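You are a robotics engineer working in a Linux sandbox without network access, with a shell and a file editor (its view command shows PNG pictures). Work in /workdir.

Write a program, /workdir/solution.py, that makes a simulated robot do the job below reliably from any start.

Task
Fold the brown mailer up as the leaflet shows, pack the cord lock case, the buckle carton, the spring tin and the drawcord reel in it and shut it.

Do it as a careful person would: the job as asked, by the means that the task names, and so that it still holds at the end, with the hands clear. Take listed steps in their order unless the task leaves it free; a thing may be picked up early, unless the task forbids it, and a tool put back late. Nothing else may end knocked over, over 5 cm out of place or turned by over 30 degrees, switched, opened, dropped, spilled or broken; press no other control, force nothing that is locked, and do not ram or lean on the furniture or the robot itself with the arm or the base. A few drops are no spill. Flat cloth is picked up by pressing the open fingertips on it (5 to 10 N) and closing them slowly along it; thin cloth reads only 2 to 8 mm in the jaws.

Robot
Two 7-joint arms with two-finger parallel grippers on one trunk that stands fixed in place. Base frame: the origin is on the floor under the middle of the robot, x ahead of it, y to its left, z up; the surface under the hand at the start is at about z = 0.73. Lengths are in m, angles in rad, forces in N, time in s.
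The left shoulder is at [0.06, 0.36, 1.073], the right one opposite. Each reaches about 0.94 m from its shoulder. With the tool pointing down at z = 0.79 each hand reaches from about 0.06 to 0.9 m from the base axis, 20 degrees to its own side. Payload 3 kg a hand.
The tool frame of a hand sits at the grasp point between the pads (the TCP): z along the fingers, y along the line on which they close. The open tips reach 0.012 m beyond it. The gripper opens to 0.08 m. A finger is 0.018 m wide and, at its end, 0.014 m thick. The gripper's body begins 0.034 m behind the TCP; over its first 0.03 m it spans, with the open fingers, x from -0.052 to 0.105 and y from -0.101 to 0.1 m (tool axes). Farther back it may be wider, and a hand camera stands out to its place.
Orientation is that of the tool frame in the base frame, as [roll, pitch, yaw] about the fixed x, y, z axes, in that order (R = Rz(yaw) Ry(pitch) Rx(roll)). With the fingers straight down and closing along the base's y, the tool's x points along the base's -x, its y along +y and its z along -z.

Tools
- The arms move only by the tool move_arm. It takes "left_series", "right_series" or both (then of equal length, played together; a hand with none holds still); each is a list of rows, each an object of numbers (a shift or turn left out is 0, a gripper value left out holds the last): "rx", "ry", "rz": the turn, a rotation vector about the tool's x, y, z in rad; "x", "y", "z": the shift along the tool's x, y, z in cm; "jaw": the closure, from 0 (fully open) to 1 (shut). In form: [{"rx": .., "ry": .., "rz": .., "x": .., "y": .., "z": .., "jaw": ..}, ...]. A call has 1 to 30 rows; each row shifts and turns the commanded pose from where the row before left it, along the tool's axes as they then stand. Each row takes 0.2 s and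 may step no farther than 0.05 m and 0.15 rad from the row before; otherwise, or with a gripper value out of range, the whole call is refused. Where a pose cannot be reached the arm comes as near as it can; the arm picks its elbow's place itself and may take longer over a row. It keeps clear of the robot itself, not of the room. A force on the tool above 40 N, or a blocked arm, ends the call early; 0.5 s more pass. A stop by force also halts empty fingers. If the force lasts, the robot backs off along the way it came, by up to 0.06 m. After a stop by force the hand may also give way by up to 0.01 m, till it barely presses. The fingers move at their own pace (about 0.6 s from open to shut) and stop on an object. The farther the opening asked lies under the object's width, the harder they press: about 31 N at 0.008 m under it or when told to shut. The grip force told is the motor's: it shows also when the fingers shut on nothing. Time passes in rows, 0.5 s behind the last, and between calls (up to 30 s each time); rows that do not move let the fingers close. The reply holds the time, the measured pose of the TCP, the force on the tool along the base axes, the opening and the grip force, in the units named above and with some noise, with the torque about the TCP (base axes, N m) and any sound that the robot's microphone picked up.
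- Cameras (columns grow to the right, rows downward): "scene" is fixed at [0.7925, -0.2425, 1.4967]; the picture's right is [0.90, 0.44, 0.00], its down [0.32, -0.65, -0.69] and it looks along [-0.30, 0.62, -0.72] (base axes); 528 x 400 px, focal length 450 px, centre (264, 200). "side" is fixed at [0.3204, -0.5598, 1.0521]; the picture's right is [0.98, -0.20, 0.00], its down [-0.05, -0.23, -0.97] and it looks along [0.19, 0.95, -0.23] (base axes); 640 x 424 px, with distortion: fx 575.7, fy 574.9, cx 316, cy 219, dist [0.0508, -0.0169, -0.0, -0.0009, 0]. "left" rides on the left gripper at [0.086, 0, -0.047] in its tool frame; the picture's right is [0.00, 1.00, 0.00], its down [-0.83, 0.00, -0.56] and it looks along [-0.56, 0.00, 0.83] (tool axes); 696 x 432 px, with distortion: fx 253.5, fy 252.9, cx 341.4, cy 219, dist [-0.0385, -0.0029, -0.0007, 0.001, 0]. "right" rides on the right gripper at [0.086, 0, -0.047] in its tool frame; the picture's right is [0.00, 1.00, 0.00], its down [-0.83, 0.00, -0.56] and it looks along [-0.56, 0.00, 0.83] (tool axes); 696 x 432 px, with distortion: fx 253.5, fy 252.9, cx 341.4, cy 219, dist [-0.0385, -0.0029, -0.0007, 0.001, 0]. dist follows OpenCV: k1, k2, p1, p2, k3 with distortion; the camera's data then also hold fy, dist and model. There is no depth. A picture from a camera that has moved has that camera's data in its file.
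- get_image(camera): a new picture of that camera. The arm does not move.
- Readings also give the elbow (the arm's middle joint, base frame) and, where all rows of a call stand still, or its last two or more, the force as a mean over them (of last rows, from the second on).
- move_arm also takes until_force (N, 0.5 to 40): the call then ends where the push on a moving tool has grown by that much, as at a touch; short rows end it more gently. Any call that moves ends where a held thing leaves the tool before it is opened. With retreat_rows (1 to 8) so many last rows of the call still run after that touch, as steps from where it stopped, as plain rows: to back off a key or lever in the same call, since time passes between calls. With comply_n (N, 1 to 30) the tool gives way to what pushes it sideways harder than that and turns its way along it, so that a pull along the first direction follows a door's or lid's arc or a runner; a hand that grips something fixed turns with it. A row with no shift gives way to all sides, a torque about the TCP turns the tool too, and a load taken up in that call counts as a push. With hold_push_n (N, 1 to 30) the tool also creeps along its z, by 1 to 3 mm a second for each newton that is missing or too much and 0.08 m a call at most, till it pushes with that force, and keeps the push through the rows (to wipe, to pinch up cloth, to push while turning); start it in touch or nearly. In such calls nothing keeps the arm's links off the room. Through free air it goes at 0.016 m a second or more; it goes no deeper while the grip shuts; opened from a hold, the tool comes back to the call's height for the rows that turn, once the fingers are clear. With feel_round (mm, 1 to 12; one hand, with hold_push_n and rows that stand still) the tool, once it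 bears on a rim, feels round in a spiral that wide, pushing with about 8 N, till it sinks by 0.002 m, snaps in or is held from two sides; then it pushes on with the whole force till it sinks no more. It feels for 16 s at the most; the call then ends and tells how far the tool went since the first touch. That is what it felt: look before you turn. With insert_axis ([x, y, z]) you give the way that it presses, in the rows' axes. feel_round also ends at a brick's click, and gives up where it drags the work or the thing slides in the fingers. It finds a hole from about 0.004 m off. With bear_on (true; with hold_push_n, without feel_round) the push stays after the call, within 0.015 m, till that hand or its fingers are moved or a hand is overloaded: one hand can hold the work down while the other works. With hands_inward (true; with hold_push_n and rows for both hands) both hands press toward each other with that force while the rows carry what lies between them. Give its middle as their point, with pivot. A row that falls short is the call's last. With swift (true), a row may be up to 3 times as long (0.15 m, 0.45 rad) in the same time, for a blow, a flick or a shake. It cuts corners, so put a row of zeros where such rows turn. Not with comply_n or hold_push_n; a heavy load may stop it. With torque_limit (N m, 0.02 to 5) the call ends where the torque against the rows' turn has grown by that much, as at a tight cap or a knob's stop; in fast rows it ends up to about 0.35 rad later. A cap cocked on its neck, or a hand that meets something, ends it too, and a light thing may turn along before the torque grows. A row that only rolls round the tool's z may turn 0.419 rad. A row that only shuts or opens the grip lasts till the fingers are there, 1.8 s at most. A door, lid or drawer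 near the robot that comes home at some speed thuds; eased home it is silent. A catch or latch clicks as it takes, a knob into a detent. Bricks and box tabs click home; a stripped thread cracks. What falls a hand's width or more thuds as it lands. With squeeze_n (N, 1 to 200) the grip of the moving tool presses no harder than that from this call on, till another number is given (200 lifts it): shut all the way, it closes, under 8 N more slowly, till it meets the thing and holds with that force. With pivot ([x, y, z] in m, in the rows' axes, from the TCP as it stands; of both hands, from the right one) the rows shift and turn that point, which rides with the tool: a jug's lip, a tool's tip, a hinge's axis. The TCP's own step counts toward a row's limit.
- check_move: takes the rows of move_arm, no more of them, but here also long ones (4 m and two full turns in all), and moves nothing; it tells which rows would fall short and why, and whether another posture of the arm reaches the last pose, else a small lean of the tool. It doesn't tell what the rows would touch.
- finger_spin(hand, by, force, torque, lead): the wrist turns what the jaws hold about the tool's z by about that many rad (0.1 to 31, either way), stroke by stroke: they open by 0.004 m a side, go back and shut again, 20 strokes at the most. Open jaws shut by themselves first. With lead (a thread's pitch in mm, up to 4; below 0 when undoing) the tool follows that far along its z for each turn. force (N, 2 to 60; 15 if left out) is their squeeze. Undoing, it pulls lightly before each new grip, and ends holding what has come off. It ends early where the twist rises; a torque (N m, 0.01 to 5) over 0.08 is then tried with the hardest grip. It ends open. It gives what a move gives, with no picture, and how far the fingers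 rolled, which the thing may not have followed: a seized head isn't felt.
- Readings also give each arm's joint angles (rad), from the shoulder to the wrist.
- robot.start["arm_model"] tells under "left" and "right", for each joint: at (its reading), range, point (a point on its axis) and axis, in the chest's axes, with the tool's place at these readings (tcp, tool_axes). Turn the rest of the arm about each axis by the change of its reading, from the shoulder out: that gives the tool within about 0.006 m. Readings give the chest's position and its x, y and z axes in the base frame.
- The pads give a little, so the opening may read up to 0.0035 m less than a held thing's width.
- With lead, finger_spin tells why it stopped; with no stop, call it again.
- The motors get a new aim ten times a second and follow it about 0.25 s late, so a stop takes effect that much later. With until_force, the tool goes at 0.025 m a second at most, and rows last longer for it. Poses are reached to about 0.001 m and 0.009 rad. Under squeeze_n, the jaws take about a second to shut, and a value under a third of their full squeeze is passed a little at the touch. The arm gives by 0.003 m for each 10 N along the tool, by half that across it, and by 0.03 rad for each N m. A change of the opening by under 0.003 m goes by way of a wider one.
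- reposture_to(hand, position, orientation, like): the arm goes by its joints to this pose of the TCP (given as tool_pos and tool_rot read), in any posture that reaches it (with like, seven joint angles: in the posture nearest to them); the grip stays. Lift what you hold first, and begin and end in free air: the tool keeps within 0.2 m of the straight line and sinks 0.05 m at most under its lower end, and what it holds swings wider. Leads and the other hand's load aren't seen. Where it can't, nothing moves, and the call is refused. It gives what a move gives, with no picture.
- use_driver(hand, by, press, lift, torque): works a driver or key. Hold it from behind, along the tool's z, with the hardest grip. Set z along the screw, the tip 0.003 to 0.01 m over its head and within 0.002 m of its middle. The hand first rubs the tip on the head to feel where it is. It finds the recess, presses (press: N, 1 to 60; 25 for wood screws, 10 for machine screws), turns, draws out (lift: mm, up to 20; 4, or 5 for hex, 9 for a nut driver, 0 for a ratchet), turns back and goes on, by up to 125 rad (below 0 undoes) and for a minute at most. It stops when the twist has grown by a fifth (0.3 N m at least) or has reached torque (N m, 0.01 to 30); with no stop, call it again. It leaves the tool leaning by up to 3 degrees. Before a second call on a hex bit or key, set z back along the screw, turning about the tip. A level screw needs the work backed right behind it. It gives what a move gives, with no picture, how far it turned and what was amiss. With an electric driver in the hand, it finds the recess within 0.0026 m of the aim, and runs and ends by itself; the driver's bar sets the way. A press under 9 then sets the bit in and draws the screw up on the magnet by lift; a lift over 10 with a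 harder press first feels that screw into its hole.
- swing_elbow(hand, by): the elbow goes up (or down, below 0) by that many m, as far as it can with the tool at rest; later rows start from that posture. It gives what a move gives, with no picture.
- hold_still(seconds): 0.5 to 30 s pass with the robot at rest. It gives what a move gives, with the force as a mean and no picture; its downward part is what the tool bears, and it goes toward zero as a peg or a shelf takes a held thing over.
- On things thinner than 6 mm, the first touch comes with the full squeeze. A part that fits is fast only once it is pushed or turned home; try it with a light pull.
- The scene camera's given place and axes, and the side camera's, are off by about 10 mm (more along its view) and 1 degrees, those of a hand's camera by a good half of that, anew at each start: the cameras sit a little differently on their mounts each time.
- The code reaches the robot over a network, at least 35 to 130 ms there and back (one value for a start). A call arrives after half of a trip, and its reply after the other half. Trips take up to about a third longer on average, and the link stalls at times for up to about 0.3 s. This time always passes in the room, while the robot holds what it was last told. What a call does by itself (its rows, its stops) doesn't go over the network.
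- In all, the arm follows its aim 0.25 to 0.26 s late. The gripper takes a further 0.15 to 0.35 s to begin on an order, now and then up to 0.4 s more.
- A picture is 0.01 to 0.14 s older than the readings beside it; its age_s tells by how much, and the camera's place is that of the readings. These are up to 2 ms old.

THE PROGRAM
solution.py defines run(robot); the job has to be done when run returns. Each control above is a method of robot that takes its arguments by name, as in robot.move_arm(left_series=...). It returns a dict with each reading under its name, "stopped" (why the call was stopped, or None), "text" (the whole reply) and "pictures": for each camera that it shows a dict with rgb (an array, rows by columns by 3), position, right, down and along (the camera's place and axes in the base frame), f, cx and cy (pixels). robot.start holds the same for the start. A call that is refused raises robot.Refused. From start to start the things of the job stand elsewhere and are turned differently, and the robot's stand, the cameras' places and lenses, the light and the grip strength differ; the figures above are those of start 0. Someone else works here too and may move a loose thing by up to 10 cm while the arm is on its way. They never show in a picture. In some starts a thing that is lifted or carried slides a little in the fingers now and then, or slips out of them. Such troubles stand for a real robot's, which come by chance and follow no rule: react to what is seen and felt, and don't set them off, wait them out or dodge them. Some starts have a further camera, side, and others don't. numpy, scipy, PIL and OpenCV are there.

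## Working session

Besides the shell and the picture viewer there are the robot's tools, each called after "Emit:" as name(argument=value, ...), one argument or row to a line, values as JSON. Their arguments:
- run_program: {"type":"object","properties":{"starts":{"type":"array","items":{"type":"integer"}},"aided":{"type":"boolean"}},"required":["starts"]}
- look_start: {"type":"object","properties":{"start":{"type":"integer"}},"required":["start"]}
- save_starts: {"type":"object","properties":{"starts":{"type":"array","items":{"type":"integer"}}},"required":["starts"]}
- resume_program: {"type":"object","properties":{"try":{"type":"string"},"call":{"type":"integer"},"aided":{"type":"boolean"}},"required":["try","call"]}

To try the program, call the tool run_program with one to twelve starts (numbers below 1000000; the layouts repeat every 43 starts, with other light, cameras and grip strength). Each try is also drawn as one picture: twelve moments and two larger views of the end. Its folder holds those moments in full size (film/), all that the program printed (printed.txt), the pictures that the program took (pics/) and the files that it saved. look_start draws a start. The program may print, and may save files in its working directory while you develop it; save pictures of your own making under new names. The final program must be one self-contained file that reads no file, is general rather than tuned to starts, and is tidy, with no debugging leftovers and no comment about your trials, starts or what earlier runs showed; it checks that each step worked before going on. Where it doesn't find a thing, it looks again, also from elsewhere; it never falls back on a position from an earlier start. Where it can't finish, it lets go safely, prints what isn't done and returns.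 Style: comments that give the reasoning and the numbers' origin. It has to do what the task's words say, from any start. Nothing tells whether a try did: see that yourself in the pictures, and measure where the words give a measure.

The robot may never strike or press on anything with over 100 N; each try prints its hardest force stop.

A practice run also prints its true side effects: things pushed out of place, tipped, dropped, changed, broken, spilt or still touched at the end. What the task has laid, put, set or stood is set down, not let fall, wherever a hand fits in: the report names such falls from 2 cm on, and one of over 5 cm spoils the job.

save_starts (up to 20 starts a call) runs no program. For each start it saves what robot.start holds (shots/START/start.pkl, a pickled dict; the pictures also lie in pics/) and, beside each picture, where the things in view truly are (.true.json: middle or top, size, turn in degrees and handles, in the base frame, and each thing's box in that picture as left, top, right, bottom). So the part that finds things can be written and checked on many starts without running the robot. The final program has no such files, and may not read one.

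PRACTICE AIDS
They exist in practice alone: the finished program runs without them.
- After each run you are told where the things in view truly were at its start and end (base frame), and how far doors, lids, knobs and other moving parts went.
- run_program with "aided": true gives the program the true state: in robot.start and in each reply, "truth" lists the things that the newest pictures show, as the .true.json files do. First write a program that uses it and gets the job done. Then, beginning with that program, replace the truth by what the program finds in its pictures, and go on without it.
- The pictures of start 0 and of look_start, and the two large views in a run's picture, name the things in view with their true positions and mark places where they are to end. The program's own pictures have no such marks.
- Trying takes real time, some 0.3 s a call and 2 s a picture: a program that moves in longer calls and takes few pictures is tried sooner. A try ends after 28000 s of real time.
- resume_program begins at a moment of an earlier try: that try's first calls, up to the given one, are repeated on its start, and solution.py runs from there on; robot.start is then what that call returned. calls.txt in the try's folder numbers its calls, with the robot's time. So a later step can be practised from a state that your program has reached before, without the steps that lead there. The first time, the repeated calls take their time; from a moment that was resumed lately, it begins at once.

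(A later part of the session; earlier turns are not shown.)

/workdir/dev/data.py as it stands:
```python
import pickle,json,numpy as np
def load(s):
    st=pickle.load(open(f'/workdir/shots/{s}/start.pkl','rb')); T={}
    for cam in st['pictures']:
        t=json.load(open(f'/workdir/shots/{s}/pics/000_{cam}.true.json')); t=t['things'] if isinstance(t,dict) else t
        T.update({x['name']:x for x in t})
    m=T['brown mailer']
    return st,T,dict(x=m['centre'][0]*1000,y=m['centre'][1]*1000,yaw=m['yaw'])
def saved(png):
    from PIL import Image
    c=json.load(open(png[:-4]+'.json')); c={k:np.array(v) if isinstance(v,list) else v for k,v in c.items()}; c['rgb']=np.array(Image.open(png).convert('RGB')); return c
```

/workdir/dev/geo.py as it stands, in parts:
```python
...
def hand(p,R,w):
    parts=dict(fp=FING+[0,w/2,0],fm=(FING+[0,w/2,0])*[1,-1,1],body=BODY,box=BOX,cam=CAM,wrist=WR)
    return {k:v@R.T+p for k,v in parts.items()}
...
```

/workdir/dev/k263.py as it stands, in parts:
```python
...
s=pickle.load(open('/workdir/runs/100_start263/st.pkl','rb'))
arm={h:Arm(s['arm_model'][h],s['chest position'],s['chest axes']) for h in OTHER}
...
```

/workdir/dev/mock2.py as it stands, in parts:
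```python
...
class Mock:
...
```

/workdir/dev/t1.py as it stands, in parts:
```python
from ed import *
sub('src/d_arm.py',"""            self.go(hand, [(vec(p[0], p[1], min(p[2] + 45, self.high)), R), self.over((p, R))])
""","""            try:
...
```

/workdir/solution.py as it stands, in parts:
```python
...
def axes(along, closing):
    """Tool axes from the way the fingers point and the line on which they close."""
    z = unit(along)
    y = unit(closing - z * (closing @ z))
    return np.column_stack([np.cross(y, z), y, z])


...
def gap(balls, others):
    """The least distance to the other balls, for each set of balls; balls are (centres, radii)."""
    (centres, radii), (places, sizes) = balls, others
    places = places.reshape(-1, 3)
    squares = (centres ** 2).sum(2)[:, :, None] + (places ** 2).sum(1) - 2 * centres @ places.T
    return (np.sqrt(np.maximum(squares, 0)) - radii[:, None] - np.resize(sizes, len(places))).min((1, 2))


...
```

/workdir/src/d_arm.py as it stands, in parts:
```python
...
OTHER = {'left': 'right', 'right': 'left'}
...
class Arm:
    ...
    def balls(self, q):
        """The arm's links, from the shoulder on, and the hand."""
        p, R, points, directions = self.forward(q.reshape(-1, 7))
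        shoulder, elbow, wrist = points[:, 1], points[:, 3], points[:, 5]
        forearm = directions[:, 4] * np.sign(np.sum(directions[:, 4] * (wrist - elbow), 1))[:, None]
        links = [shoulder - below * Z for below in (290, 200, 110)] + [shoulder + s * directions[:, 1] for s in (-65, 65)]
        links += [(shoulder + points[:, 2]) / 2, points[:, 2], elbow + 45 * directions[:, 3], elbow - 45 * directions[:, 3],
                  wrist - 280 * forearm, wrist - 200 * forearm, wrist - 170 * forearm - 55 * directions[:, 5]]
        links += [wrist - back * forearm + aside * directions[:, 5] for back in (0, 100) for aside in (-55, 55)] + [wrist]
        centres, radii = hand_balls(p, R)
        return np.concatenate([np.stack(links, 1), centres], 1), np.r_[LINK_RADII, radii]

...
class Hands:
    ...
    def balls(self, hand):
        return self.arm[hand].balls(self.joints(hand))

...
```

```bash
cd /workdir; cat dev/k263.py; cat dev/allm.sh; cat dev/build.sh; cat dev/mock2.py | head -150; nproc
```

```text
import sys,pickle,numpy as np
sys.path.insert(0,'/workdir')
from solution import *
np.set_printoptions(precision=2,suppress=True,linewidth=170)
s=pickle.load(open('/workdir/runs/100_start263/st.pkl','rb'))
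arm={h:Arm(s['arm_model'][h],s['chest position'],s['chest axes']) for h in OTHER}
qr=vec(0.182,1.285,0.881,1.281,-0.585,1.51,-2.457)[None]
via=vec(1.244,-0.485,-0.97,2.203,0.967,1.503,-1.777); stop=np.array(s['left_joint angles'])
oth=arm['right'].balls(qr)
for t in (0,.4,.7,.85,1,1.15,1.3,1.45,1.6):
    q=(via+t*(stop-via))[None]; c,r=arm['left'].balls(q)
    g=np.linalg.norm(c[0][:,None]-oth[0][0],axis=2)-r[:,None]-oth[1]
    i,j=np.unravel_index(g.argmin(),g.shape)
    print(t,q[0],'gap',round(g.min()),'left ball',i,HAND[i-17] if i>=17 else '','right ball',j,arm['left'].forward(q)[0][0].round())
print('--- contact line')
F,T=np.array(s['left_ft_force']),np.array(s['left_ft_torque'])
p,R=[x[0] for x in arm['left'].forward(stop[None])[:2]]
_,_,P,D=[x[0] for x in arm['right'].forward(np.array([s['right_joint angles']]))]
fore=D[4]*np.sign(D[4]@(P[5]-P[3])); B=np.array([-fore,D[5],np.cross(fore,D[5])])
for t in (-60,-40,-20,0,20):
    r=np.cross(F,T)/(F@F)*1000+t*unit(F)
    print(t,'tool',(R.T@r).round(),'forearm back/aside/third',(B@(p+r-P[5])).round())
print('normal in forearm axes',B@unit(F))
#!/bin/bash
cd /workdir/dev; S=${1:-1}; (python3 mock2.py $(seq 0 $((2*S)) 42) > /tmp/ma.txt 2>&1 &  python3 mock2.py $(seq $S $((2*S)) 42) > /tmp/mb.txt 2>&1; wait); cat /tmp/ma.txt /tmp/mb.txt | sort -n
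#!/bin/bash
# [SLOW="{'expr':(chunk,[cams])}"] build.sh final | LAST AID ATTEMPTS [run step]
cd /workdir
if [ "$1" = final ]; then cat src/[a-z]_*.py > solution.py; else
python3 - "$@" <<'P'
import sys,glob,os,pickle
a=sys.argv[1:]; t=open('dev/tail.py').read()
for k,v in dict(LAST=a[0],AID=a[1],ATTEMPTS=a[2],RESUME=repr((a[3],int(a[4]))) if len(a)>3 else 'None',SLOW=os.environ.get('SLOW','{}'),EXTRA=open(os.environ['EXTRA']).read() if 'EXTRA' in os.environ else '').items(): t=t.replace(f'__{k}__',v)
open('solution.py','w').write(''.join(open(f).read() for f in sorted(glob.glob('src/[a-z]_*.py')))+t)
if len(a)>3:
    L=pickle.load(open(f'runs/{a[3]}/log.pkl','rb')); n=len(open(f'runs/{a[3]}/calls.txt').read().strip().split('\n'))
    last=int([l for l in open(f'runs/{a[3]}/dbg.txt') if '=== end' in l][-1].split(']')[0][1:]); n=int(open(f'runs/{a[3]}/calls.txt').read().strip().split('\n')[-1].split()[0])
    print('resume at call',n-last+L['marks'][int(a[4])]['n'])
P
fi
python3 -m py_compile solution.py
"""kinematics-only check of src/ over the layouts: mock2.py [-v] starts..."""
import sys,glob,time,os
os.environ['OMP_NUM_THREADS']=os.environ['OPENBLAS_NUM_THREADS']='1'
from data import *
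exec(compile(''.join(open(f).read() for f in sorted(glob.glob('/workdir/'+os.environ.get('SRC','src')+'/[a-z]_*.py'))),'/workdir/solution.py','exec'))
cv2.setNumThreads(1)
np.set_printoptions(precision=1,suppress=True,linewidth=200)
VERB='-v' in sys.argv
class Mock:
    class Refused(Exception): pass
    def __init__(s,n):
        s.st,s.T,s.m=load(n); st=s.st; s.arm={h:Arm(st['arm_model'][h],st['chest position'],st['chest axes']) for h in OTHER}
        s.q={h:np.array([st[h+'_joint angles']]) for h in OTHER}; s.w={h:.08 for h in OTHER}; s.t=0; s.cmd={h:[x[0] for x in s.arm[h].forward(s.q[h])[:2]] for h in OTHER}
        s.start=dict(st,**s.reply()); s.reset(); s.bot=None
    def reset(s): s.near={}; s.g=s.c=999; s.cost=0; s.slack=9; s.jump=0; s.swung=0; s.ring=(999,)
    def reply(s):
        r=dict(stopped=None,text='click click',clock=s.t)
        for h,a in s.arm.items():
            p,R,_,_=a.forward(s.q[h]); r.update({h+'_tool_pos':p[0]/1000,h+'_tool_rot':Rotation.from_matrix(R[0]).as_euler('xyz'),h+'_ft_force':[0,0,30*(getattr(s,'step',0)<16)],h+'_width':s.w[h],h+'_joint angles':s.q[h][0]})
        return r
    def check(s):
        B={h:s.arm[h].balls(s.q[h]) for h in OTHER}; g=gap(B['left'],B['right'])[0]; c=min(s.bot.room.clearance(some(b,0,-3))[0] for b in B.values())
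        if os.environ.get('SL') and getattr(s,'step',0)==int(os.environ['SL']):
            for h,a in s.arm.items():
                sl=np.minimum(s.q[h]-a.low,a.high-s.q[h])[0]; f=sys._getframe(1)
                while f.f_code.co_name in('go','grip','shift','together','move_arm','reposture_to','approach'): f=f.f_back
                if sl.min()<.03: print('   slack',h,sl.argmin(),f.f_code.co_name,f.f_back.f_code.co_name,f.f_lineno,s.q[h][0])
        s.g=min(s.g,g); s.c=min(s.c,c); s.slack=min(s.slack,*[np.minimum(s.q[h]-a.low,a.high-s.q[h]).min() for h,a in s.arm.items()])
        b=B['right']; d=b[0][0]-vec(s.bot.room.edge+175,s.bot.room.wall-815,TABLE+40); d=np.hypot(np.maximum(0,np.hypot(d[:,0],d[:,1])-50),np.maximum(0,d[:,2]))-b[1]; d[-2:]=999
        if d.min()<s.ring[0]:
            f=sys._getframe(1)
            while f.f_code.co_name in('go','grip','shift','rise','together','move_arm','reposture_to','swing','approach'): f=f.f_back
            s.ring=(round(d.min()),int(d.argmin())-17,f.f_code.co_name)
        if os.environ.get('LOW') and s.bot.place:
            f=sys._getframe(1)
            while f.f_code.co_name in('go','grip','shift','rise','together','move_arm','reposture_to','swing','approach','pinch'): f=f.f_back
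            for h in OTHER:
                p,R,_,_=s.arm[h].forward(s.q[h]); p=p[0]; R=R[0]; w=s.w[h]*500
                P=np.array([(x,sd*(w+y),z) for x in(-9,9) for sd in(-1,1) for y,z in((0,12),(13.5,12),(17,-10),(25,-30))])@R.T+p; r_=np.zeros(len(P))
                P=np.vstack([P,HAND[:-3,:3]@R.T+p]); r_=np.r_[r_,HAND[:-3,3]]; k=P[:,2]-r_<TABLE+(25 if os.environ['LOW']=='1' else 45)
                pl=s.bot.first_place if s.step<5 else s.bot.place
                for q_,rr in zip(P[k],r_[k]):
                    d=q_[:2]-(pl['x'],pl['y'])
                    if (d[1]+rr>150 if os.environ['LOW']=='1' else d[1]-rr<-215): s.low.setdefault((s.step,f.f_code.co_name,h[0],int(rr)),[]).append(d)
        if VERB and min(g,c)<12:
            f=sys._getframe(1)
            while f.f_code.co_name in('go','grip','shift','rise','together','move_arm','reposture_to','swing','approach'): f=f.f_back
            key=(f.f_code.co_name,f.f_lineno,'arm' if g<c else 'room'); b=B['left']; wl=s.bot.room.wall-b[0][0,:,1]-b[1]
            D=np.linalg.norm(B['left'][0][0][:,None]-B['right'][0][0],axis=2)-b[1][:,None]-b[1]
            if min(g,c)<s.near.get(key,(12,))[0]: s.near[key]=(round(min(g,c)),tuple(map(int,np.unravel_index(D.argmin(),D.shape))) if g<c else ('wall',int(wl.argmin()),round(wl.min())),s.q['left'][0],s.q['right'][0])
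    def move_arm(s,left_series=None,right_series=None,**kw):
        S={h:x for h,x in(('left',left_series),('right',right_series)) if x}
        for i in range(max(map(len,S.values()))):
            for h,x in S.items():
                row=x[i]; p,R=s.cmd[h]; d=np.array([row.get(c,0) for c in'xyz'])*10; rv=[row.get('r'+c,0) for c in'xyz']
                assert np.linalg.norm(d)<=50 and np.linalg.norm(rv)<=.15
                s.cmd[h]=p+R@d,R@Rotation.from_rotvec(rv).as_matrix(); q,_=s.arm[h].solve(s.q[h],*s.cmd[h],10); s.jump=max(s.jump,np.abs(q-s.q[h]).max()); s.q[h]=q
                if 'jaw' in row: s.w[h]=.08*(1-row['jaw'])
            s.t+=.2; s.check()
        s.t+=.6; return s.reply()
    def reposture_to(s,hand,position,orientation,like):
        s.cmd[hand]=np.array(position)*1000,Rotation.from_euler('xyz',orientation).as_matrix(); q0=s.q[hand]; q1,_=s.arm[hand].solve(np.array([like]),*s.cmd[hand],10)
        for u in np.linspace(0,1,12): s.q[hand]=q0+(q1-q0)*u; s.check()
        s.t+=3; s.cost=max(s.cost,s.bot.lastcost); return s.reply()
    def swing_elbow(s,hand,by):
        a=s.arm[hand]; s.swung+=1; h=lambda q:a.forward(q)[2][0,3,2]; h0=h(s.q[hand])
        for _ in range(60):
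            c=[a.solve(s.q[hand]+d*vec(.02,0,-.02,0,0,0,0),*s.cmd[hand],10)[0] for d in(1,-1)]; q=max(c,key=h)
            if h(q)<=h(s.q[hand]) or h(q)>h0+by*1000: break
            s.q[hand]=q
        return s.reply()
    def hold_still(s,seconds): s.t+=seconds; return s.reply()
_Bot=Bot
class Bot(_Bot):
    def plan(s,*a): r=super().plan(*a); s.lastcost=r[1]; return r
    def swing(s,hand,way,leave_room=None):
        if VERB:
            s.rise(hand); others=s.balls(OTHER[hand]); q,c=_Bot.plan(s,hand,way,others,leave_room)
            if c>9 and q is not None:
                a=s.arm[hand]; b=a.balls(q); f=sys._getframe(1)
                while f.f_code.co_name in('approach','pinch'): f=f.f_back
                D=np.linalg.norm(b[0][:,:,None]-others[0][0],axis=3)-b[1][:,None]-others[1]; sl=np.minimum(q-a.low,a.high-q)
                print('      swing',f.f_code.co_name,hand,f'{c:.0f} n{len(q)} slack {sl.min():.2f}@',*np.unravel_index(sl.argmin(),sl.shape),f'q6 {np.abs(q[:,5]).min():.2f} jump {np.abs(np.diff(q,axis=0)).max():.2f} own {a.own_clearance(b).min():.0f}@{a.own_clearance(b).argmin()} room {s.room.clearance(b).min():.0f}@{s.room.clearance(b).argmin()} gap {D.min():.0f}@',*np.unravel_index(D.argmin(),D.shape),q[0],q[len(q)//2])
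        super().swing(hand,way,leave_room)
    def shot(s,hand,picture=None): return super().shot(hand,s.robot.st['pictures'][hand]) if s.robot.t==0 else s.first[hand]
    def look(s,hands,doubt=None):
        for h in hands: s.set_frame(h,s.state)
    def spot(s,name,shots,area):
        if name not in s.items: t=s.robot.T[name]; s.items[name]=dict(x=t['centre'][0]*1000,y=t['centre'][1]*1000,yaw=0 if is_round(name) else t['yaw'])
        return True
    def width(s,hand):
        f=sys._getframe(1); return f.f_locals['grasp'][1] if 'grasp' in f.f_locals else 9.4 if f.f_code.co_name=='seat_wall' else super().width(hand)
still_pinched=fallen_in=lambda *a:None
_shift=shift_item
def shift_item(bot,name,swept): bot.shifts+=name[0]; return _shift(bot,name,swept)
if os.environ.get('X'): exec(open(os.environ['X']).read())
for n in [int(a) for a in sys.argv[1:] if a!='-v']:
    r=Mock(n); bot=r.bot=Bot(r); bot.first={h:bot.shot(h) for h in OTHER}; bot.shifts=''; r.low={}
    find_blank=lambda shots:r.m; fine_fit=lambda *a:(r.m,1); o=''; t0=time.time()
    for i,(name,step) in enumerate(STEPS[:int(os.environ.get('LAST',99))+1]):
        (i==8 and bot.expect({'left outer wall':30})); r.reset(); r.step=i; t=r.t; c=time.time()
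        if os.environ.get('FROM') and i==int(os.environ['FROM'].split(':')[1]):
            import pickle; m=pickle.load(open(f"/workdir/runs/{os.environ['FROM'].split(':')[0]}/log.pkl",'rb'))['marks'][i]; bot.room.__dict__=m['room']
            for k in('state','items','place','first_place','high'): setattr(bot,k,m[k])
            print(bot.state)
        if os.environ.get('CURL') and i in(7,8): bot.expect(wall_angles('right' if i==7 else 'left',42,52,62))
        if os.environ.get('CURL') and i==16: bot.expect({'lid':55,'back':88})
        try: step(bot)
        except Trouble as e:
            o+=f' !!{i} {e}'
            if VERB: print(bot.items,bot.room.wall,bot.room.edge); import traceback; print([(f.name,f.lineno) for f in traceback.extract_tb(e.__traceback__)],r.q)
            break
        for k,v in r.near.items(): print('     ',k,v)
        if VERB: print(i,name,f'sim {r.t-t:.0f} cpu {time.time()-c:.1f} cost {r.cost:.1f} gap {r.g:.0f} room {r.c:.0f} slack {r.slack:.2f} jump {r.jump:.2f}')
        bad=(f'c{r.cost:.0f}'*int(r.cost>10)+f'g{r.g:.0f}'*int(r.g<12)+f'r{r.c:.0f}'*int(r.c<5 and i>0)+f's{r.slack:.2f}'*int(r.slack<.03)+f'j{r.jump:.1f}'*int(r.jump>.6)+f'E{r.swung}'*int(r.swung>0)+f'RING{r.ring}'*int(r.ring[0]<-4))
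        if bad: o+=f' {i}:{bad}'
    bot.place=bot.place or ROOM; bot.first_place=bot.first_place or ROOM; print(n,f"X{bot.first_place['x']:.0f}/{bot.place['x']:.0f} Y{bot.place['y']:.0f} sim {r.t:.0f} cpu {time.time()-t0:.0f} [{bot.shifts}]",getattr(bot,'info',''),o,flush=True)
    for k,v in r.low.items():
        if k[1] not in('pick','shift_item','put_in'): v=np.array(v); print('    ',k,v.min(0).round(),v.max(0).round())
2
```

```bash
cd /workdir; cat dev/k263b.py; python3 dev/k263.py; python3 dev/k263b.py 2>&1 | tail -30; sed -n 1,217p src/e_bot.py
```

```text
import sys,pickle,json,glob,numpy as np
sys.path.insert(0,'/workdir')
from solution import *
s=pickle.load(open('/workdir/runs/100_start263/st.pkl','rb'))
arm={h:Arm(s['arm_model'][h],s['chest position'],s['chest axes']) for h in OTHER}
q=vec(0.2,0.3,0.1,2,0.3,1,0)[None]
print('same axes on both arms:',np.abs(arm['left'].forward(q)[3]-arm['right'].forward(q)[3]).max().round(3))
tiles=[]
for f in sorted(glob.glob('/workdir/shots/*/start.pkl')):
    s=pickle.load(open(f,'rb'))
    for h in OTHER:
        a=Arm(s['arm_model'][h],s['chest position'],s['chest axes'])
        _,_,P,D=[x[0] for x in a.forward(np.array([s[h+'_joint angles']]))]
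        fore=D[4]*np.sign(D[4]@(P[5]-P[3]))
        for cam in ('scene','side'):
            c=s['pictures'].get(cam)
            if not c: continue
            def px(p):
                l=(p-np.array(c['position'])*1000)@np.column_stack([c['right'],c['down'],c['along']]); return vec(c['cx'],c['cy'])+c['f']*l[:2]/l[2],l[2]
            m,z=px(P[5]-110*fore); H,W=c['rgb'].shape[:2]
            if z>250 and 40<m[0]<W-40 and 30<m[1]<H-30:
                im=cv2.cvtColor(np.uint8(c['rgb']),cv2.COLOR_RGB2BGR)
                for b,sd,r,col in ((170,-55,50,(0,0,255)),(170,55,50,(0,200,0)),(100,-55,45,(0,0,255)),(100,55,45,(0,200,0)),(0,-55,55,(0,0,255)),(0,55,55,(0,200,0))):
                    u,d=px(P[5]-b*fore+sd*D[5]); cv2.circle(im,tuple(np.int32(u).tolist()),int(r*c['f']/d),col,1)
                view=abs(unit(P[5]-np.array(c['position'])*1000)@D[5])
                tiles.append((view,h,cv2.resize(im,(440,333))))
tiles.sort(key=lambda t:t[0]); print([(round(t[0],2),t[1]) for t in tiles[:6]])
cv2.imwrite('/tmp/m0.png',np.hstack([t[2] for t in tiles[:3]]))
0 [ 1.24 -0.48 -0.97  2.2   0.97  1.5  -1.78] gap 156 left ball 27 [ 94.   0. -59.  22.] right ball 13 [ 439.  122. 1260.]
0.4 [ 1.05 -0.4  -0.61  2.3   0.76  1.32 -1.86] gap 103 left ball 38 [  0.  45. -12.  22.] right ball 15 [ 399.   68. 1180.]
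0.7 [ 0.91 -0.34 -0.34  2.38  0.6   1.18 -1.92] gap 53 left ball 38 [  0.  45. -12.  22.] right ball 15 [ 376.   45. 1115.]
0.85 [ 0.84 -0.31 -0.2   2.41  0.52  1.11 -1.95] gap 38 left ball 38 [  0.  45. -12.  22.] right ball 15 [ 365.   38. 1082.]
1 [ 0.77 -0.28 -0.07  2.45  0.44  1.04 -1.98] gap 31 left ball 25 [  0.  78. -54.  26.] right ball 15 [ 354.   33. 1051.]
1.15 [ 0.7  -0.25  0.07  2.49  0.36  0.97 -2.01] gap 27 left ball 27 [ 94.   0. -59.  22.] right ball 15 [ 343.   30. 1020.]
1.3 [ 0.63 -0.22  0.2   2.53  0.28  0.9  -2.04] gap 16 left ball 27 [ 94.   0. -59.  22.] right ball 15 [330.  27. 992.]
1.45 [ 0.56 -0.19  0.34  2.56  0.21  0.83 -2.07] gap 14 left ball 27 [ 94.   0. -59.  22.] right ball 15 [316.  24. 965.]
1.6 [ 0.49 -0.16  0.47  2.6   0.13  0.77 -2.1 ] gap 26 left ball 27 [ 94.   0. -59.  22.] right ball 15 [300.  21. 939.]
--- contact line
-60 tool [ 23. 102. -41.] forearm back/aside/third [164.  84.  18.]
-40 tool [ 23.  86. -52.] forearm back/aside/third [159. 102.  26.]
-20 tool [ 22.  70. -64.] forearm back/aside/third [154. 120.  34.]
0 tool [ 21.  53. -76.] forearm back/aside/third [149. 137.  42.]
20 tool [ 20.  37. -87.] forearm back/aside/third [145. 155.  49.]
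normal in forearm axes [-0.23  0.89  0.39]
same axes on both arms: 2.0
[(np.float64(0.11), 'right'), (np.float64(0.28), 'right'), (np.float64(0.34), 'right'), (np.float64(0.37), 'right'), (np.float64(0.38), 'right'), (np.float64(0.38), 'right')]


# ---------------------------------------------------------------- hands and eyes together

ROOM = {'x': 0, 'y': 0, 'yaw': 0}  # the base frame, as a frame of work
FITS = 0.6  # a right fit has at least this share of the mailer's outline on an edge in the picture


def distance(a, b):
    return np.hypot(a['x'] - b['x'], a['y'] - b['y'])


def near(a, b, reach, turn):
    return distance(a, b) < reach and abs(wrap(a['yaw'] - b['yaw'])) < turn


def fit_mailer(shots, state, loose, doubt):
    """The state that fits the shots, and how well. The loose creases may be 5 degrees off, those in doubt more."""
    spread = {**dict.fromkeys(loose, 5), 'x': 12, 'y': 12, 'yaw': 4, **doubt}
    fit = fine_fit(shots, state, spread)
    if doubt or fit[1] < 0.8:
        # A wall that leans toward the camera looks much like one that leans away, so the state that is
        # expected stands unless another fits clearly better.
        other = fine_fit(shots, rough_fit(shots, state, {k: v / 2 for k, v in spread.items()}, 3)[0], spread)
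        if other[1] > fit[1] + 0.03 or overlap(shots, other[0]) > overlap(shots, fit[0]) + 60:
            fit = other
    if fit[1] < FITS:
        # Someone may have moved it by 100 mm.
        shifts = range(-120, 121, 30)
        starts = [{**state, 'x': state['x'] + x, 'y': state['y'] + y, 'yaw': state['yaw'] + yaw}
                  for x in shifts for y in shifts for yaw in range(-45, 46, 15)]
        for start in sorted(starts, key=lambda start: -overlap(shots, start))[:3]:
            start = rough_fit(shots, start, {'x': 16, 'y': 16, 'yaw': 8}, 3)[0]
            fit = max(fit, fine_fit(shots, rough_fit(shots, start, spread, 3)[0], spread), key=lambda fit: fit[1])
    return fit


class Bot(Hands):
    """Keeps track of the mailer, the items and what each hand holds."""

    def __init__(self, robot):
        super().__init__(robot)
        self.mount = {hand: np.zeros(6) for hand in OTHER}
        self.casts = {hand: [] for hand in OTHER}
        self.state, self.items, self.holding, self.packed = None, {}, {}, []
        self.lifted = set()  # items that were taken up and not set down on the table again
        self.settled = set()  # creases that are held in place or hidden, and so no longer looked for
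        self.first_place = self.place = None
        self.leeway = 20  # how far the mailer may lie from its place of work

    def shot(self, hand, picture=None):
        picture = picture or self.robot.get_image(camera=hand)['pictures'][hand]
        (p, R), half = self.measured(hand), self.width(hand) / 2
        fingers = [(p + R @ vec(0, side * (half + y), z), radius)
                   for side in (-1, 1) for y, z, radius in ((7, 3, 19), (10, -14, 21), (14, -30, 24))]
        centres, radii = self.balls(OTHER[hand])
        return Shot(picture, self.mount[hand], self.casts[hand], fingers + list(zip(centres[0], radii)))

    def expect(self, values):
        self.state = {**self.state, **values}
        # A swing may sink by 50 mm, and the fingertips are to pass 20 mm above the card.
        self.high = max(200, in_room(CORNERS, self.state)[:, 2].max() - TABLE + TIP + 70)

    def settle(self, angles):
        self.expect(angles)
        self.settled.update(angles)

    def loose(self):
        return [name for name in self.state if name in PANELS and name not in self.settled]

    def look(self, hands, doubt=None):
        """Finds the mailer anew with these hands' cameras; their frames of work follow it."""
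        state, share = fit_mailer([self.shot(hand) for hand in hands], self.state, self.loose(), doubt or {})
        if share < FITS:
            raise Trouble('the mailer does not look as it should')
        self.expect(state)
        for hand in hands:
            self.set_frame(hand, state)

    def check(self, hand, creases):
        """Looks whether the creases rest as they should; each comes with its usual, least and greatest angle."""
        self.expect({name: angles[0] for name, angles in creases.items()})
        self.look([hand], {name: 30 for name in creases})
        for name, (_, least, greatest) in creases.items():
            if not least < self.state[name] < greatest:
                raise Trouble(f'the {name} stands at {self.state[name]:.0f} degrees')

    def clear_for(self, hand, way):
        """Parks the other hand if it is idle and in the way."""
        other = OTHER[hand]
        if other not in self.holding and self.plan(hand, way, self.balls(other))[1] > self.plan(hand, way)[1] + 1:
            self.park(other, self.sweep(hand, way))

    def approach(self, hand, way, leave_room=None):
        """Takes the hand to the way's start, with a last look from above it."""
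        self.release(hand)
        self.set_frame(hand, self.state)
        self.clear_for(hand, way)
        self.swing(hand, way, leave_room)
        before = self.state
        self.look([hand])
        if not near(before, self.state, 20, 6):
            raise Trouble('the mailer has moved')
        self.go(hand, way[:1])

    def park(self, hand, leave_room=None):
        """Draws the hand back to its own side."""
        self.release(hand)
        self.set_frame(hand, ROOM)
        y = min(480, self.room.wall - 150) if hand == 'left' else -380
        ways = [[(vec(x, y, z), down(camera))] for x, z, camera in ((320, 380, -X), (330, 560, -X), (640, 420, -X))]
        others = self.balls(OTHER[hand])
        self.swing(hand, min(ways, key=lambda way: self.plan(hand, way, others, leave_room)[1]), leave_room)

    def release(self, hand):
        """Takes the push off a held wall, opens and backs off along the fingers."""
        held = self.holding.pop(hand, None)
        if held:
            p, R = self.pose(hand)
            # A side wall that is not seated uncurls, and would hook on a finger that stayed near.
            opening = 80 if held == 'side wall' else min(80, max(50, self.width(hand) + 14))
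            p = p + Z * (20 if held == 'ears' else 5)
            self.go(hand, [(p, R, opening)] * 4 + [backed_off((p, R))], step=25)

    def set_down(self, hand):
        """What the jaws hold aloft is lowered to where it was gripped, or till it bears on something."""
        p, R = self.pose(hand)
        if self.width(hand) > 1.5 and self.reply[hand + '_finger_force'] > 5 and p[2] > self.gripped_at[hand] + 10:
            with suppress(Trouble):
                self.go(hand, [(vec(p[0], p[1], self.gripped_at[hand]), R)], step=10, again=0, until_force=8)

    def let_go(self):
        """Frees both hands, whatever they were at."""
        for hand in OTHER:
            try:
                self.set_down(hand)
                if self.pose(hand)[0][2] < self.high - 1:
                    self.holding.setdefault(hand, 'something')
                self.release(hand)
                self.rise(hand)
            except (Trouble, self.robot.Refused):
                self.take_aim(OTHER)

    def look_from_both_sides(self):
        for hand in OTHER:
            self.set_frame(hand, self.place)
            way = on_side(SIDE[hand], [(vec(200, -10, 310), down(X))])
            self.clear_for(hand, way)
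            self.swing(hand, way)
        self.look(OTHER, dict.fromkeys(self.loose(), 30))

    # ---- the items

    def table_area(self):
        return self.room.edge, 950, self.place['y'] - 150, self.room.wall

    def spot(self, name, shots, area):
        """Notes the item's place, if any of the shots shows it."""
        found = [find_item(name, shot, self.room, self.state, area) for shot in shots]
        found = [item for item in found if item]
        if found:
            self.items[name] = max(found, key=lambda item: item['score'])
        return bool(found)

    def search(self, name):
        """Looks for the item from one place after another."""
        self.release('left')
        self.set_frame('left', ROOM)
        x, y = self.room.edge, self.room.wall
        for place, camera in (((x + 130, y - 200), -X), ((x + 300, y - 130), Y), ((x + 300, y - 300), -Y),
                              ((x + 130, y - 450), -X)):
            way = [(vec(*place, 310), down(camera))]
            self.clear_for('left', way)
            self.swing('left', way)
            if self.spot(name, [self.shot('left')], self.table_area()):
                return
        raise Trouble(f'the {name} is nowhere to be seen')


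def survey(bot):
    """Finds the blank, the room and the items, and sets the hand cameras right.

    A camera's offset on its mount turns with the hand, so views from opposite sides tell it.
    """
    shots = [bot.shot(hand) for hand in OTHER]
    blank = find_blank(shots)
    if blank is None:
        raise Trouble('no blank in sight')
    bot.room = Room(shots, blank)
    middle = vec(blank['x'] - 54 * sin(blank['yaw']), blank['y'] + 54 * cos(blank['yaw']), 0)
    middle = np.minimum(middle, vec(min(510, bot.room.foot(middle[1]) - 200), 130, 0))  # within both arms' reach
    for hand, offset, camera in (('right', vec(0, 60, 310), Y), ('right', vec(0, -90, 220), -Y),
                                 ('right', vec(-30, -300, 310), -Y), ('left', vec(0, 90, 220), Y),
                                 ('left', vec(0, -10, 310), -Y)):
        bot.set_frame(hand, ROOM)
        bot.swing(hand, [(middle + offset, down(camera))])
        shots.append(bot.shot(hand))
    bot.swing('left', [(vec(bot.room.edge + 150, bot.room.wall - 210, 310), down(-X))])
    shots.append(bot.shot('left'))
    blank, share = find_blank(shots[2:]) or blank, 0
    for _ in range(2):
        blank, share = fine_fit(shots, blank, {'x': 50, 'y': 50, 'yaw': 20}, list(bot.mount.values()))
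    if share < 0.75:
        for mount in bot.mount.values():
            mount[:] = 0
        raise Trouble('the views of the blank do not agree')
    bot.state, bot.room = blank, Room(shots, blank)
    # The mailer is worked on with its lid away from the robot, 520 mm from the wall: that leaves the left arm
    # and the items their room. The arms have most play 490 mm ahead. Lying flat it needs 335 mm to the leaflet.
    y = bot.room.wall - 520
    foot = bot.room.foot(y + vec(-130, -60, 0, 60, 130)).min()
    x = min(max(490, bot.room.edge + 135), foot - 200)
    bot.place = {'x': x, 'y': y, 'yaw': -90}
    bot.first_place = {**bot.place, 'x': min(max(420, bot.room.edge + 35), foot - 335)}
    for name in ITEMS:
        if not bot.spot(name, [shots[0], shots[-1]], bot.table_area()):
            bot.search(name)
```

```bash
cd /workdir; python3 - <<'P'
f='src/d_arm.py'; t=open(f).read()
old="""        links = [shoulder - below * Z for below in (290, 200, 110)] + [shoulder + s * directions[:, 1] for s in (-65, 65)]
        links += [(shoulder + points[:, 2]) / 2, points[:, 2], elbow + 45 * directions[:, 3], elbow - 45 * directions[:, 3],
                  wrist - 280 * forearm, wrist - 200 * forearm, wrist - 170 * forearm - 55 * directions[:, 5]]
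        links += [wrist - back * forearm + aside * directions[:, 5] for back in (0, 100) for aside in (-55, 55)] + [wrist]
"""
new="""        # The forearm bulges to one side, along the wrist's axis; the two arms are mirror images.
        bulge = self.axes[0][2] * directions[:, 5]
        links = [shoulder - below * Z for below in (290, 200, 110)] + [shoulder + s * directions[:, 1] for s in (-65, 65)]
        links += [(shoulder + points[:, 2]) / 2, points[:, 2], elbow + 45 * directions[:, 3], elbow - 45 * directions[:, 3],
                  wrist - 280 * forearm, wrist - 200 * forearm, wrist - 170 * forearm + 55 * bulge]
        links += [wrist - back * forearm + aside * bulge for back in (0, 100) for aside in (-45, 70)] + [wrist]
"""
assert old in t; open(f,'w').write(t.replace(old,new))
P
dev/build.sh final; python3 dev/k263.py | head -9; cp bak/solution_095.py solution.py
cat > dev/x_sw.py <<'P'
_rt=Mock.reposture_to
def rt(s,hand,position,orientation,like):
    q0=s.q[hand]; r=_rt(s,hand,position,orientation,like); q1=s.q[hand]
    q=q0+(q1-q0)*np.linspace(0,1,41)[:,None]
    g=gap(s.arm[hand].balls(q),s.arm[OTHER[hand]].balls(s.q[OTHER[hand]]))
    if g.min()<25:
        f=sys._getframe(1)
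        while f.f_code.co_name in('swing','approach','pinch'): f=f.f_back
        s.bot.info=getattr(s.bot,'info','')+f' SW[{s.step} {f.f_code.co_name} {hand[0]} {g[0]:.0f}/{g.min():.0f}/{g[-1]:.0f}]'
    return r
Mock.reposture_to=rt
P
grep -n "def gap" -A8 src/*.py; time X=x_sw.py dev/allm.sh > /tmp/m_new.txt; cat /tmp/m_new.txt
```

```text
0 [ 1.24 -0.48 -0.97  2.2   0.97  1.5  -1.78] gap 145 left ball 27 [ 94.   0. -59.  22.] right ball 13 [ 439.  122. 1260.]
0.4 [ 1.05 -0.4  -0.61  2.3   0.76  1.32 -1.86] gap 88 left ball 38 [  0.  45. -12.  22.] right ball 11 [ 399.   68. 1180.]
0.7 [ 0.91 -0.34 -0.34  2.38  0.6   1.18 -1.92] gap 31 left ball 38 [  0.  45. -12.  22.] right ball 11 [ 376.   45. 1115.]
0.85 [ 0.84 -0.31 -0.2   2.41  0.52  1.11 -1.95] gap 13 left ball 25 [  0.  78. -54.  26.] right ball 11 [ 365.   38. 1082.]
1 [ 0.77 -0.28 -0.07  2.45  0.44  1.04 -1.98] gap -9 left ball 25 [  0.  78. -54.  26.] right ball 11 [ 354.   33. 1051.]
1.15 [ 0.7  -0.25  0.07  2.49  0.36  0.97 -2.01] gap -12 left ball 25 [  0.  78. -54.  26.] right ball 11 [ 343.   30. 1020.]
1.3 [ 0.63 -0.22  0.2   2.53  0.28  0.9  -2.04] gap 0 left ball 26 [  0.  78. -78.  31.] right ball 11 [330.  27. 992.]
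1.45 [ 0.56 -0.19  0.34  2.56  0.21  0.83 -2.07] gap 1 left ball 27 [ 94.   0. -59.  22.] right ball 15 [316.  24. 965.]
1.6 [ 0.49 -0.16  0.47  2.6   0.13  0.77 -2.1 ] gap 16 left ball 27 [ 94.   0. -59.  22.] right ball 15 [300.  21. 939.]
src/a_geo.py:103:def gap(balls, others):
src/a_geo.py-104-    """The least distance to the other balls, for each set of balls; balls are (centres, radii)."""
src/a_geo.py-105-    (centres, radii), (places, sizes) = balls, others
src/a_geo.py-106-    places = places.reshape(-1, 3)
src/a_geo.py-107-    squares = (centres ** 2).sum(2)[:, :, None] + (places ** 2).sum(1) - 2 * centres @ places.T
src/a_geo.py-108-    return (np.sqrt(np.maximum(squares, 0)) - radii[:, None] - np.resize(sizes, len(places))).min((1, 2))
src/a_geo.py-109-
src/a_geo.py-110-
src/a_geo.py-111-# ---------------------------------------------------------------- the mailer
0 X420/490 Y124 sim 643 cpu 16 [c]   3:c30 5:c13s0.02j0.6 7:c56s0.01 8:c10g-1
1 X420/490 Y84 sim 629 cpu 13 [c]  SW[2 raise_front r 217/24/35]  3:c30 7:c41s0.00 8:g7
2 X420/505 Y36 sim 651 cpu 15 [sd]   0:c16 3:c27 7:c19 8:c21g2
3 X420/490 Y188 sim 686 cpu 16 [cb]   3:c29 5:c15s0.00 7:c94s0.02
4 X420/490 Y34 sim 645 cpu 13 [b]   1:c10 3:c26 7:c25 8:c34g-7 11:c14
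5 X382/490 Y134 sim 656 cpu 17 [sd]   3:c29 5:c15s0.00j0.6 7:c62s0.00 8:c11g-2 9:c11
6 X407/490 Y136 sim 651 cpu 15 [b]   3:c30 5:c15s0.00j0.6 7:c63s0.00 8:c12g-2 12:c57
7 X396/490 Y124 sim 658 cpu 16 [cb]   1:c13 3:c31 5:c13s0.02j0.6 7:c57s0.01 8:c10g-1 9:c10 11:c12
8 X420/490 Y78 sim 623 cpu 17 []  SW[2 raise_front r 212/24/24] SW[2 park r 24/24/385]  2:c13g2 3:c30 7:c39s0.00 8:c14g8
9 X420/490 Y82 sim 623 cpu 16 []   3:c30 7:c41s0.00 8:c10g7
10 X404/490 Y32 sim 621 cpu 15 []   3:c29 7:c25 8:c35g-6
11 X420/490 Y26 sim 656 cpu 16 [d]   3:c25 7:c24 8:c38g-4
12 X377/490 Y142 sim 605 cpu 14 []   3:c28 5:c15s0.00j0.6 7:c66s0.02 8:c13g-2
13 X420/490 Y24 sim 620 cpu 14 []   3:c24 7:c24 8:c39g-4
14 X420/490 Y30 sim 648 cpu 13 [b]  SW[2 raise_front r 98/24/24] SW[2 park r 23/23/228]  0:c12 3:c25 7:c24 8:c36g-6
15 X429/529 Y78 sim 647 cpu 21 [bd]   3:c28 7:c19 8:c24g-6
16 X398/490 Y30 sim 622 cpu 15 []   3:c31 5:c13 7:c24 8:c36g-6
17 X420/501 Y28 sim 639 cpu 15 [b]   3:c25 7:c19 8:c31g-5
18 X393/490 Y24 sim 662 cpu 14 [sb]   1:c11r1 3:c32 5:c19s0.00 6:s0.00j0.7 7:c24 8:c39g-4 12:c14
19 X420/490 Y132 sim 650 cpu 15 [cb]   3:c30 5:c11j0.6 7:c61s0.00 8:c11g-1
20 X412/490 Y128 sim 626 cpu 15 []  SW[9 pick l 392/18/18] SW[9 pick l 18/18/239]  3:c30 5:c15s0.00j0.6 7:c58s0.00 8:c11g-1 9:c72s0.02
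21 X415/490 Y82 sim 619 cpu 12 []   3:c31 7:c41s0.00 8:g7
22 X420/490 Y40 sim 627 cpu 14 []   3:c27 7:c26 8:c33g-8
23 X443/543 Y82 sim 623 cpu 14 []   3:c26 7:c15 8:c29g-7
24 X389/490 Y34 sim 648 cpu 15 [c]  SW[2 raise_front r 228/17/17]  0:c15s0.00 3:c34 5:c20 7:c25 8:c34g-7
25 X420/490 Y132 sim 631 cpu 12 [b]   3:c30 5:c12j0.6 7:c61s0.00 8:c11g-1
26 X420/490 Y30 sim 625 cpu 14 []   3:c26 7:c24 8:c36g-6
27 X345/480 Y84 sim 641 cpu 14 [d]   3:c32 5:c18s0.00 6:s0.00 7:c45s0.00 8:c12g6
28 X420/490 Y36 sim 643 cpu 14 [c]   3:c27 7:c25 8:c32g-7
29 X420/490 Y26 sim 654 cpu 15 [sd]   0:c12 1:c12 3:c25 7:c24 8:c38g-4 12:c13
30 X350/485 Y82 sim 634 cpu 15 [s]   3:c33 5:c19s0.00 6:s0.00 7:c42s0.00 8:c11g7
31 X420/490 Y86 sim 642 cpu 16 [s]   3:c30 5:c10 7:c42s0.00 8:g6
32 X420/490 Y32 sim 627 cpu 13 []   0:c11 3:c26 7:c25 8:c35g-6
33 X420/490 Y128 sim 638 cpu 16 [s]   3:c30 5:c12s0.03j0.6 7:c58s0.00 8:c11g-1
34 X429/529 Y84 sim 636 cpu 12 [b]   3:c28 7:c21 8:c25g-7
35 X420/490 Y40 sim 656 cpu 14 [cb]   0:c16 3:c27 7:c26 8:c33g-8
36 X420/493 Y20 sim 620 cpu 11 []   0:c10 3:c24 7:c22 8:c39g-3
37 X420/491 Y132 sim 620 cpu 13 []   3:c30 5:c11j0.6 7:c60s0.00 8:c11g-1
38 X420/490 Y82 sim 652 cpu 14 [d]   3:c30 7:c41s0.00 8:g7
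39 X398/490 Y124 sim 630 cpu 15 [b]   3:c31 5:c15s0.00j0.6 7:c57s0.01 8:c10g-1 10:c19s0.00
40 X420/490 Y28 sim 644 cpu 17 [b]   0:c11 3:c25 7:c24 8:c37g-5
41 X403/490 Y84 sim 638 cpu 17 []   3:c32 7:c41s0.00 8:g7 12:c16
42 X410/490 Y32 sim 656 cpu 16 [sd]   0:c16 1:c12 3:c28 7:c25 8:c35g-6 11:c31s0.02
real	5m19.943s
user	10m13.450s
sys	0m15.076s
```

```bash
cd /workdir/dev; (SRC=bak/src_094 X=x_sw.py python3 mock2.py 0 3 4 6 8 > /tmp/o1.txt 2>&1 & SRC=bak/src_094 X=x_sw.py python3 mock2.py 15 20 22 39 42 > /tmp/o2.txt 2>&1; wait); cat /tmp/o1.txt /tmp/o2.txt; (python3 mock2.py -v 22 | grep -B8 -A1 "^8 " & SRC=bak/src_094 python3 mock2.py -v 22 | grep -B8 -A1 "^8 " > /tmp/o3.txt; wait); echo OLD; cat /tmp/o3.txt; python3 mock2.py -v 8 | grep -B6 "^2 "
```

```text
0 X420/490 Y124 sim 643 cpu 14 [c]   3:c11 5:c13s0.02j0.6 7:c56s0.01
3 X420/490 Y188 sim 683 cpu 16 [cb]   3:c14 5:c15s0.00 7:c94s0.02
4 X420/490 Y34 sim 645 cpu 13 [b]   1:c10 3:c13 7:c25 8:c11 11:c14
6 X407/490 Y136 sim 651 cpu 15 [b]   3:c13 5:c15s0.00j0.6 7:c63s0.00 12:c57
8 X420/490 Y78 sim 628 cpu 16 []  SW[2 raise_front r 437/24/24] SW[2 park r 24/24/381]  2:c13g11 7:c39s0.00 8:g4
15 X429/529 Y78 sim 647 cpu 21 [bd]   7:c19 8:g10
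20 X412/490 Y128 sim 626 cpu 16 []   3:c12 5:c15s0.00j0.6 7:c58s0.00 9:c72s0.02
22 X420/490 Y40 sim 627 cpu 13 []  SW[2 raise_front r 211/23/23]  3:c13 7:c26 8:c11g11
39 X398/490 Y124 sim 630 cpu 14 [b]   3:c14 5:c15s0.00j0.6 7:c57s0.01 10:c19s0.00
42 X410/490 Y32 sim 656 cpu 15 [sd]   0:c16 1:c12 3:c14 7:c25 8:c11 11:c31s0.02
      ('seat_wall', 1974, 'arm') (7, (13, 13), array([ 0.7,  0.5, -0.2,  2.4,  0.3,  0.3,  0.3]), array([ 0.9,  0.5, -0.2,  2.3,  1.5,  0.4, -2.2]))
      ('seat_wall', 1976, 'arm') (7, (13, 13), array([ 0.7,  0.5, -0.2,  2.4,  0.3,  0.3,  0.3]), array([ 0.9,  0.5, -0.2,  2.3,  1.5,  0.4, -2.2]))
      ('seat_wall', 1993, 'arm') (7, (13, 13), array([ 0.7,  0.5, -0.2,  2.4,  0.3,  0.3,  0.3]), array([ 0.9,  0.5, -0.2,  2.3,  1.5,  0.4, -2.2]))
      ('seat_wall', 1994, 'arm') (8, (13, 13), array([ 0.7,  0.5, -0.2,  2.4,  0.3,  0.3,  0.3]), array([ 0.9,  0.5, -0.2,  2.3,  1.5,  0.4, -2.2]))
      ('seat_wall', 1995, 'arm') (11, (13, 13), array([ 0.7,  0.5, -0.2,  2.4,  0.3,  0.2,  0.3]), array([ 0.9,  0.5, -0.2,  2.3,  1.5,  0.4, -2.2]))
      ('seat_wall', 1996, 'arm') (11, (13, 13), array([ 0.7,  0.5, -0.2,  2.4,  0.3,  0.2,  0.3]), array([ 0.9,  0.5, -0.2,  2.3,  1.5,  0.4, -2.2]))
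      ('seat_wall', 1997, 'arm') (3, (13, 13), array([ 0.7,  0.5, -0.2,  2.4,  0.3,  0.3,  0.3]), array([ 0.9,  0.5, -0.2,  2.3,  1.5,  0.4, -2.2]))
      ('release', 1063, 'arm') (5, (13, 13), array([ 0.7,  0.5, -0.2,  2.4,  0.3,  0.3,  0.3]), array([ 0.9,  0.4, -0.2,  2.3,  1.5,  0.4, -2.2]))
8 rolling in the left wall sim 55 cpu 1.5 cost 33.1 gap -8 room 28 slack 0.27 jump 0.42
9 packing the spring tin sim 21 cpu 0.7 cost 4.3 gap 207 room 53 slack 0.27 jump 0.12
OLD
3 bending the back crease sim 54 cpu 1.6 cost 12.9 gap 43 room 40 slack 0.27 jump 0.51
4 raising the back wall sim 41 cpu 0.4 cost 3.7 gap 60 room 63 slack 0.37 jump 0.32
5 folding in the left ears sim 73 cpu 1.2 cost 5.8 gap 54 room 40 slack 0.30 jump 0.36
6 folding in the right ears sim 69 cpu 1.0 cost 3.3 gap 53 room 63 slack 0.23 jump 0.39
      swing fold_right_flap right 26 n47 slack 0.26@ 29 6 q6 0.00 jump 0.86 own -4@29 room 251@6 gap 48@ 36 31 38 [-1.5  0.7  2.   2.4 -0.7  1.1 -0.7] [-0.2  0.4  0.8  2.5  0.1  0.2  1. ]
7 rolling in the right wall sim 55 cpu 0.7 cost 25.6 gap 22 room 40 slack 0.08 jump 0.55
      swing fold_left_flap left 11 n48 slack 0.38@ 13 3 q6 0.17 jump 0.39 own 147@18 room 39@0 gap 14@ 41 18 29 [ 0.9 -0.3 -0.4  2.5 -0.2  0.9  0.6] [-0.1  0.2  0.4  2.6  1.3  0.5 -2.1]
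      ('fold_left_flap', 2058, 'arm') (11, (12, 13), array([ 0.8,  0.4, -0.2,  2.4,  0.3,  0.3,  0.4]), array([ 0.9,  0.5, -0.2,  2.3,  1.5,  0.4, -2.2]))
8 rolling in the left wall sim 55 cpu 1.3 cost 10.6 gap 11 room 28 slack 0.27 jump 0.42
9 packing the spring tin sim 21 cpu 0.7 cost 4.3 gap 207 room 53 slack 0.27 jump 0.12
      ('lift_edge', 1524, 'arm') (8, (16, 12), array([ 0.5,  0.5, -0.1,  2.3,  1.1,  0.6, -2.6]), array([ 0.4,  1. ,  0.8,  1.9, -1. ,  0.8, -0.7]))
      ('lift_edge', 1525, 'arm') (4, (16, 12), array([ 0.5,  0.5, -0.1,  2.3,  1.1,  0.6, -2.6]), array([ 0.4,  1. ,  0.8,  1.9, -1. ,  0.8, -0.8]))
      ('lift_edge', 1529, 'arm') (2, (16, 12), array([ 0.5,  0.5, -0.1,  2.3,  1.1,  0.6, -2.6]), array([ 0.4,  1. ,  0.8,  1.9, -1. ,  0.8, -0.8]))
      ('lift_edge', 1532, 'arm') (5, (16, 12), array([ 0.5,  0.5, -0.1,  2.3,  1.1,  0.6, -2.6]), array([ 0.4,  1. ,  0.8,  1.9, -1.1,  0.7, -0.7]))
      ('raise_front', 1591, 'arm') (11, (17, 37), array([ 0.5,  0.5, -0.1,  2.3,  1.1,  0.6, -2.6]), array([ 0.6,  0.8,  0.6,  1.9, -1.2,  1. , -0.8]))
      ('raise_front', 1593, 'arm') (11, (17, 37), array([ 0.5,  0.5, -0.1,  2.3,  1.1,  0.6, -2.6]), array([ 0.6,  0.8,  0.6,  1.9, -1.2,  1. , -0.8]))
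2 raising the front wall sim 51 cpu 6.5 cost 12.5 gap 2 room 98 slack 0.27 jump 0.29
```

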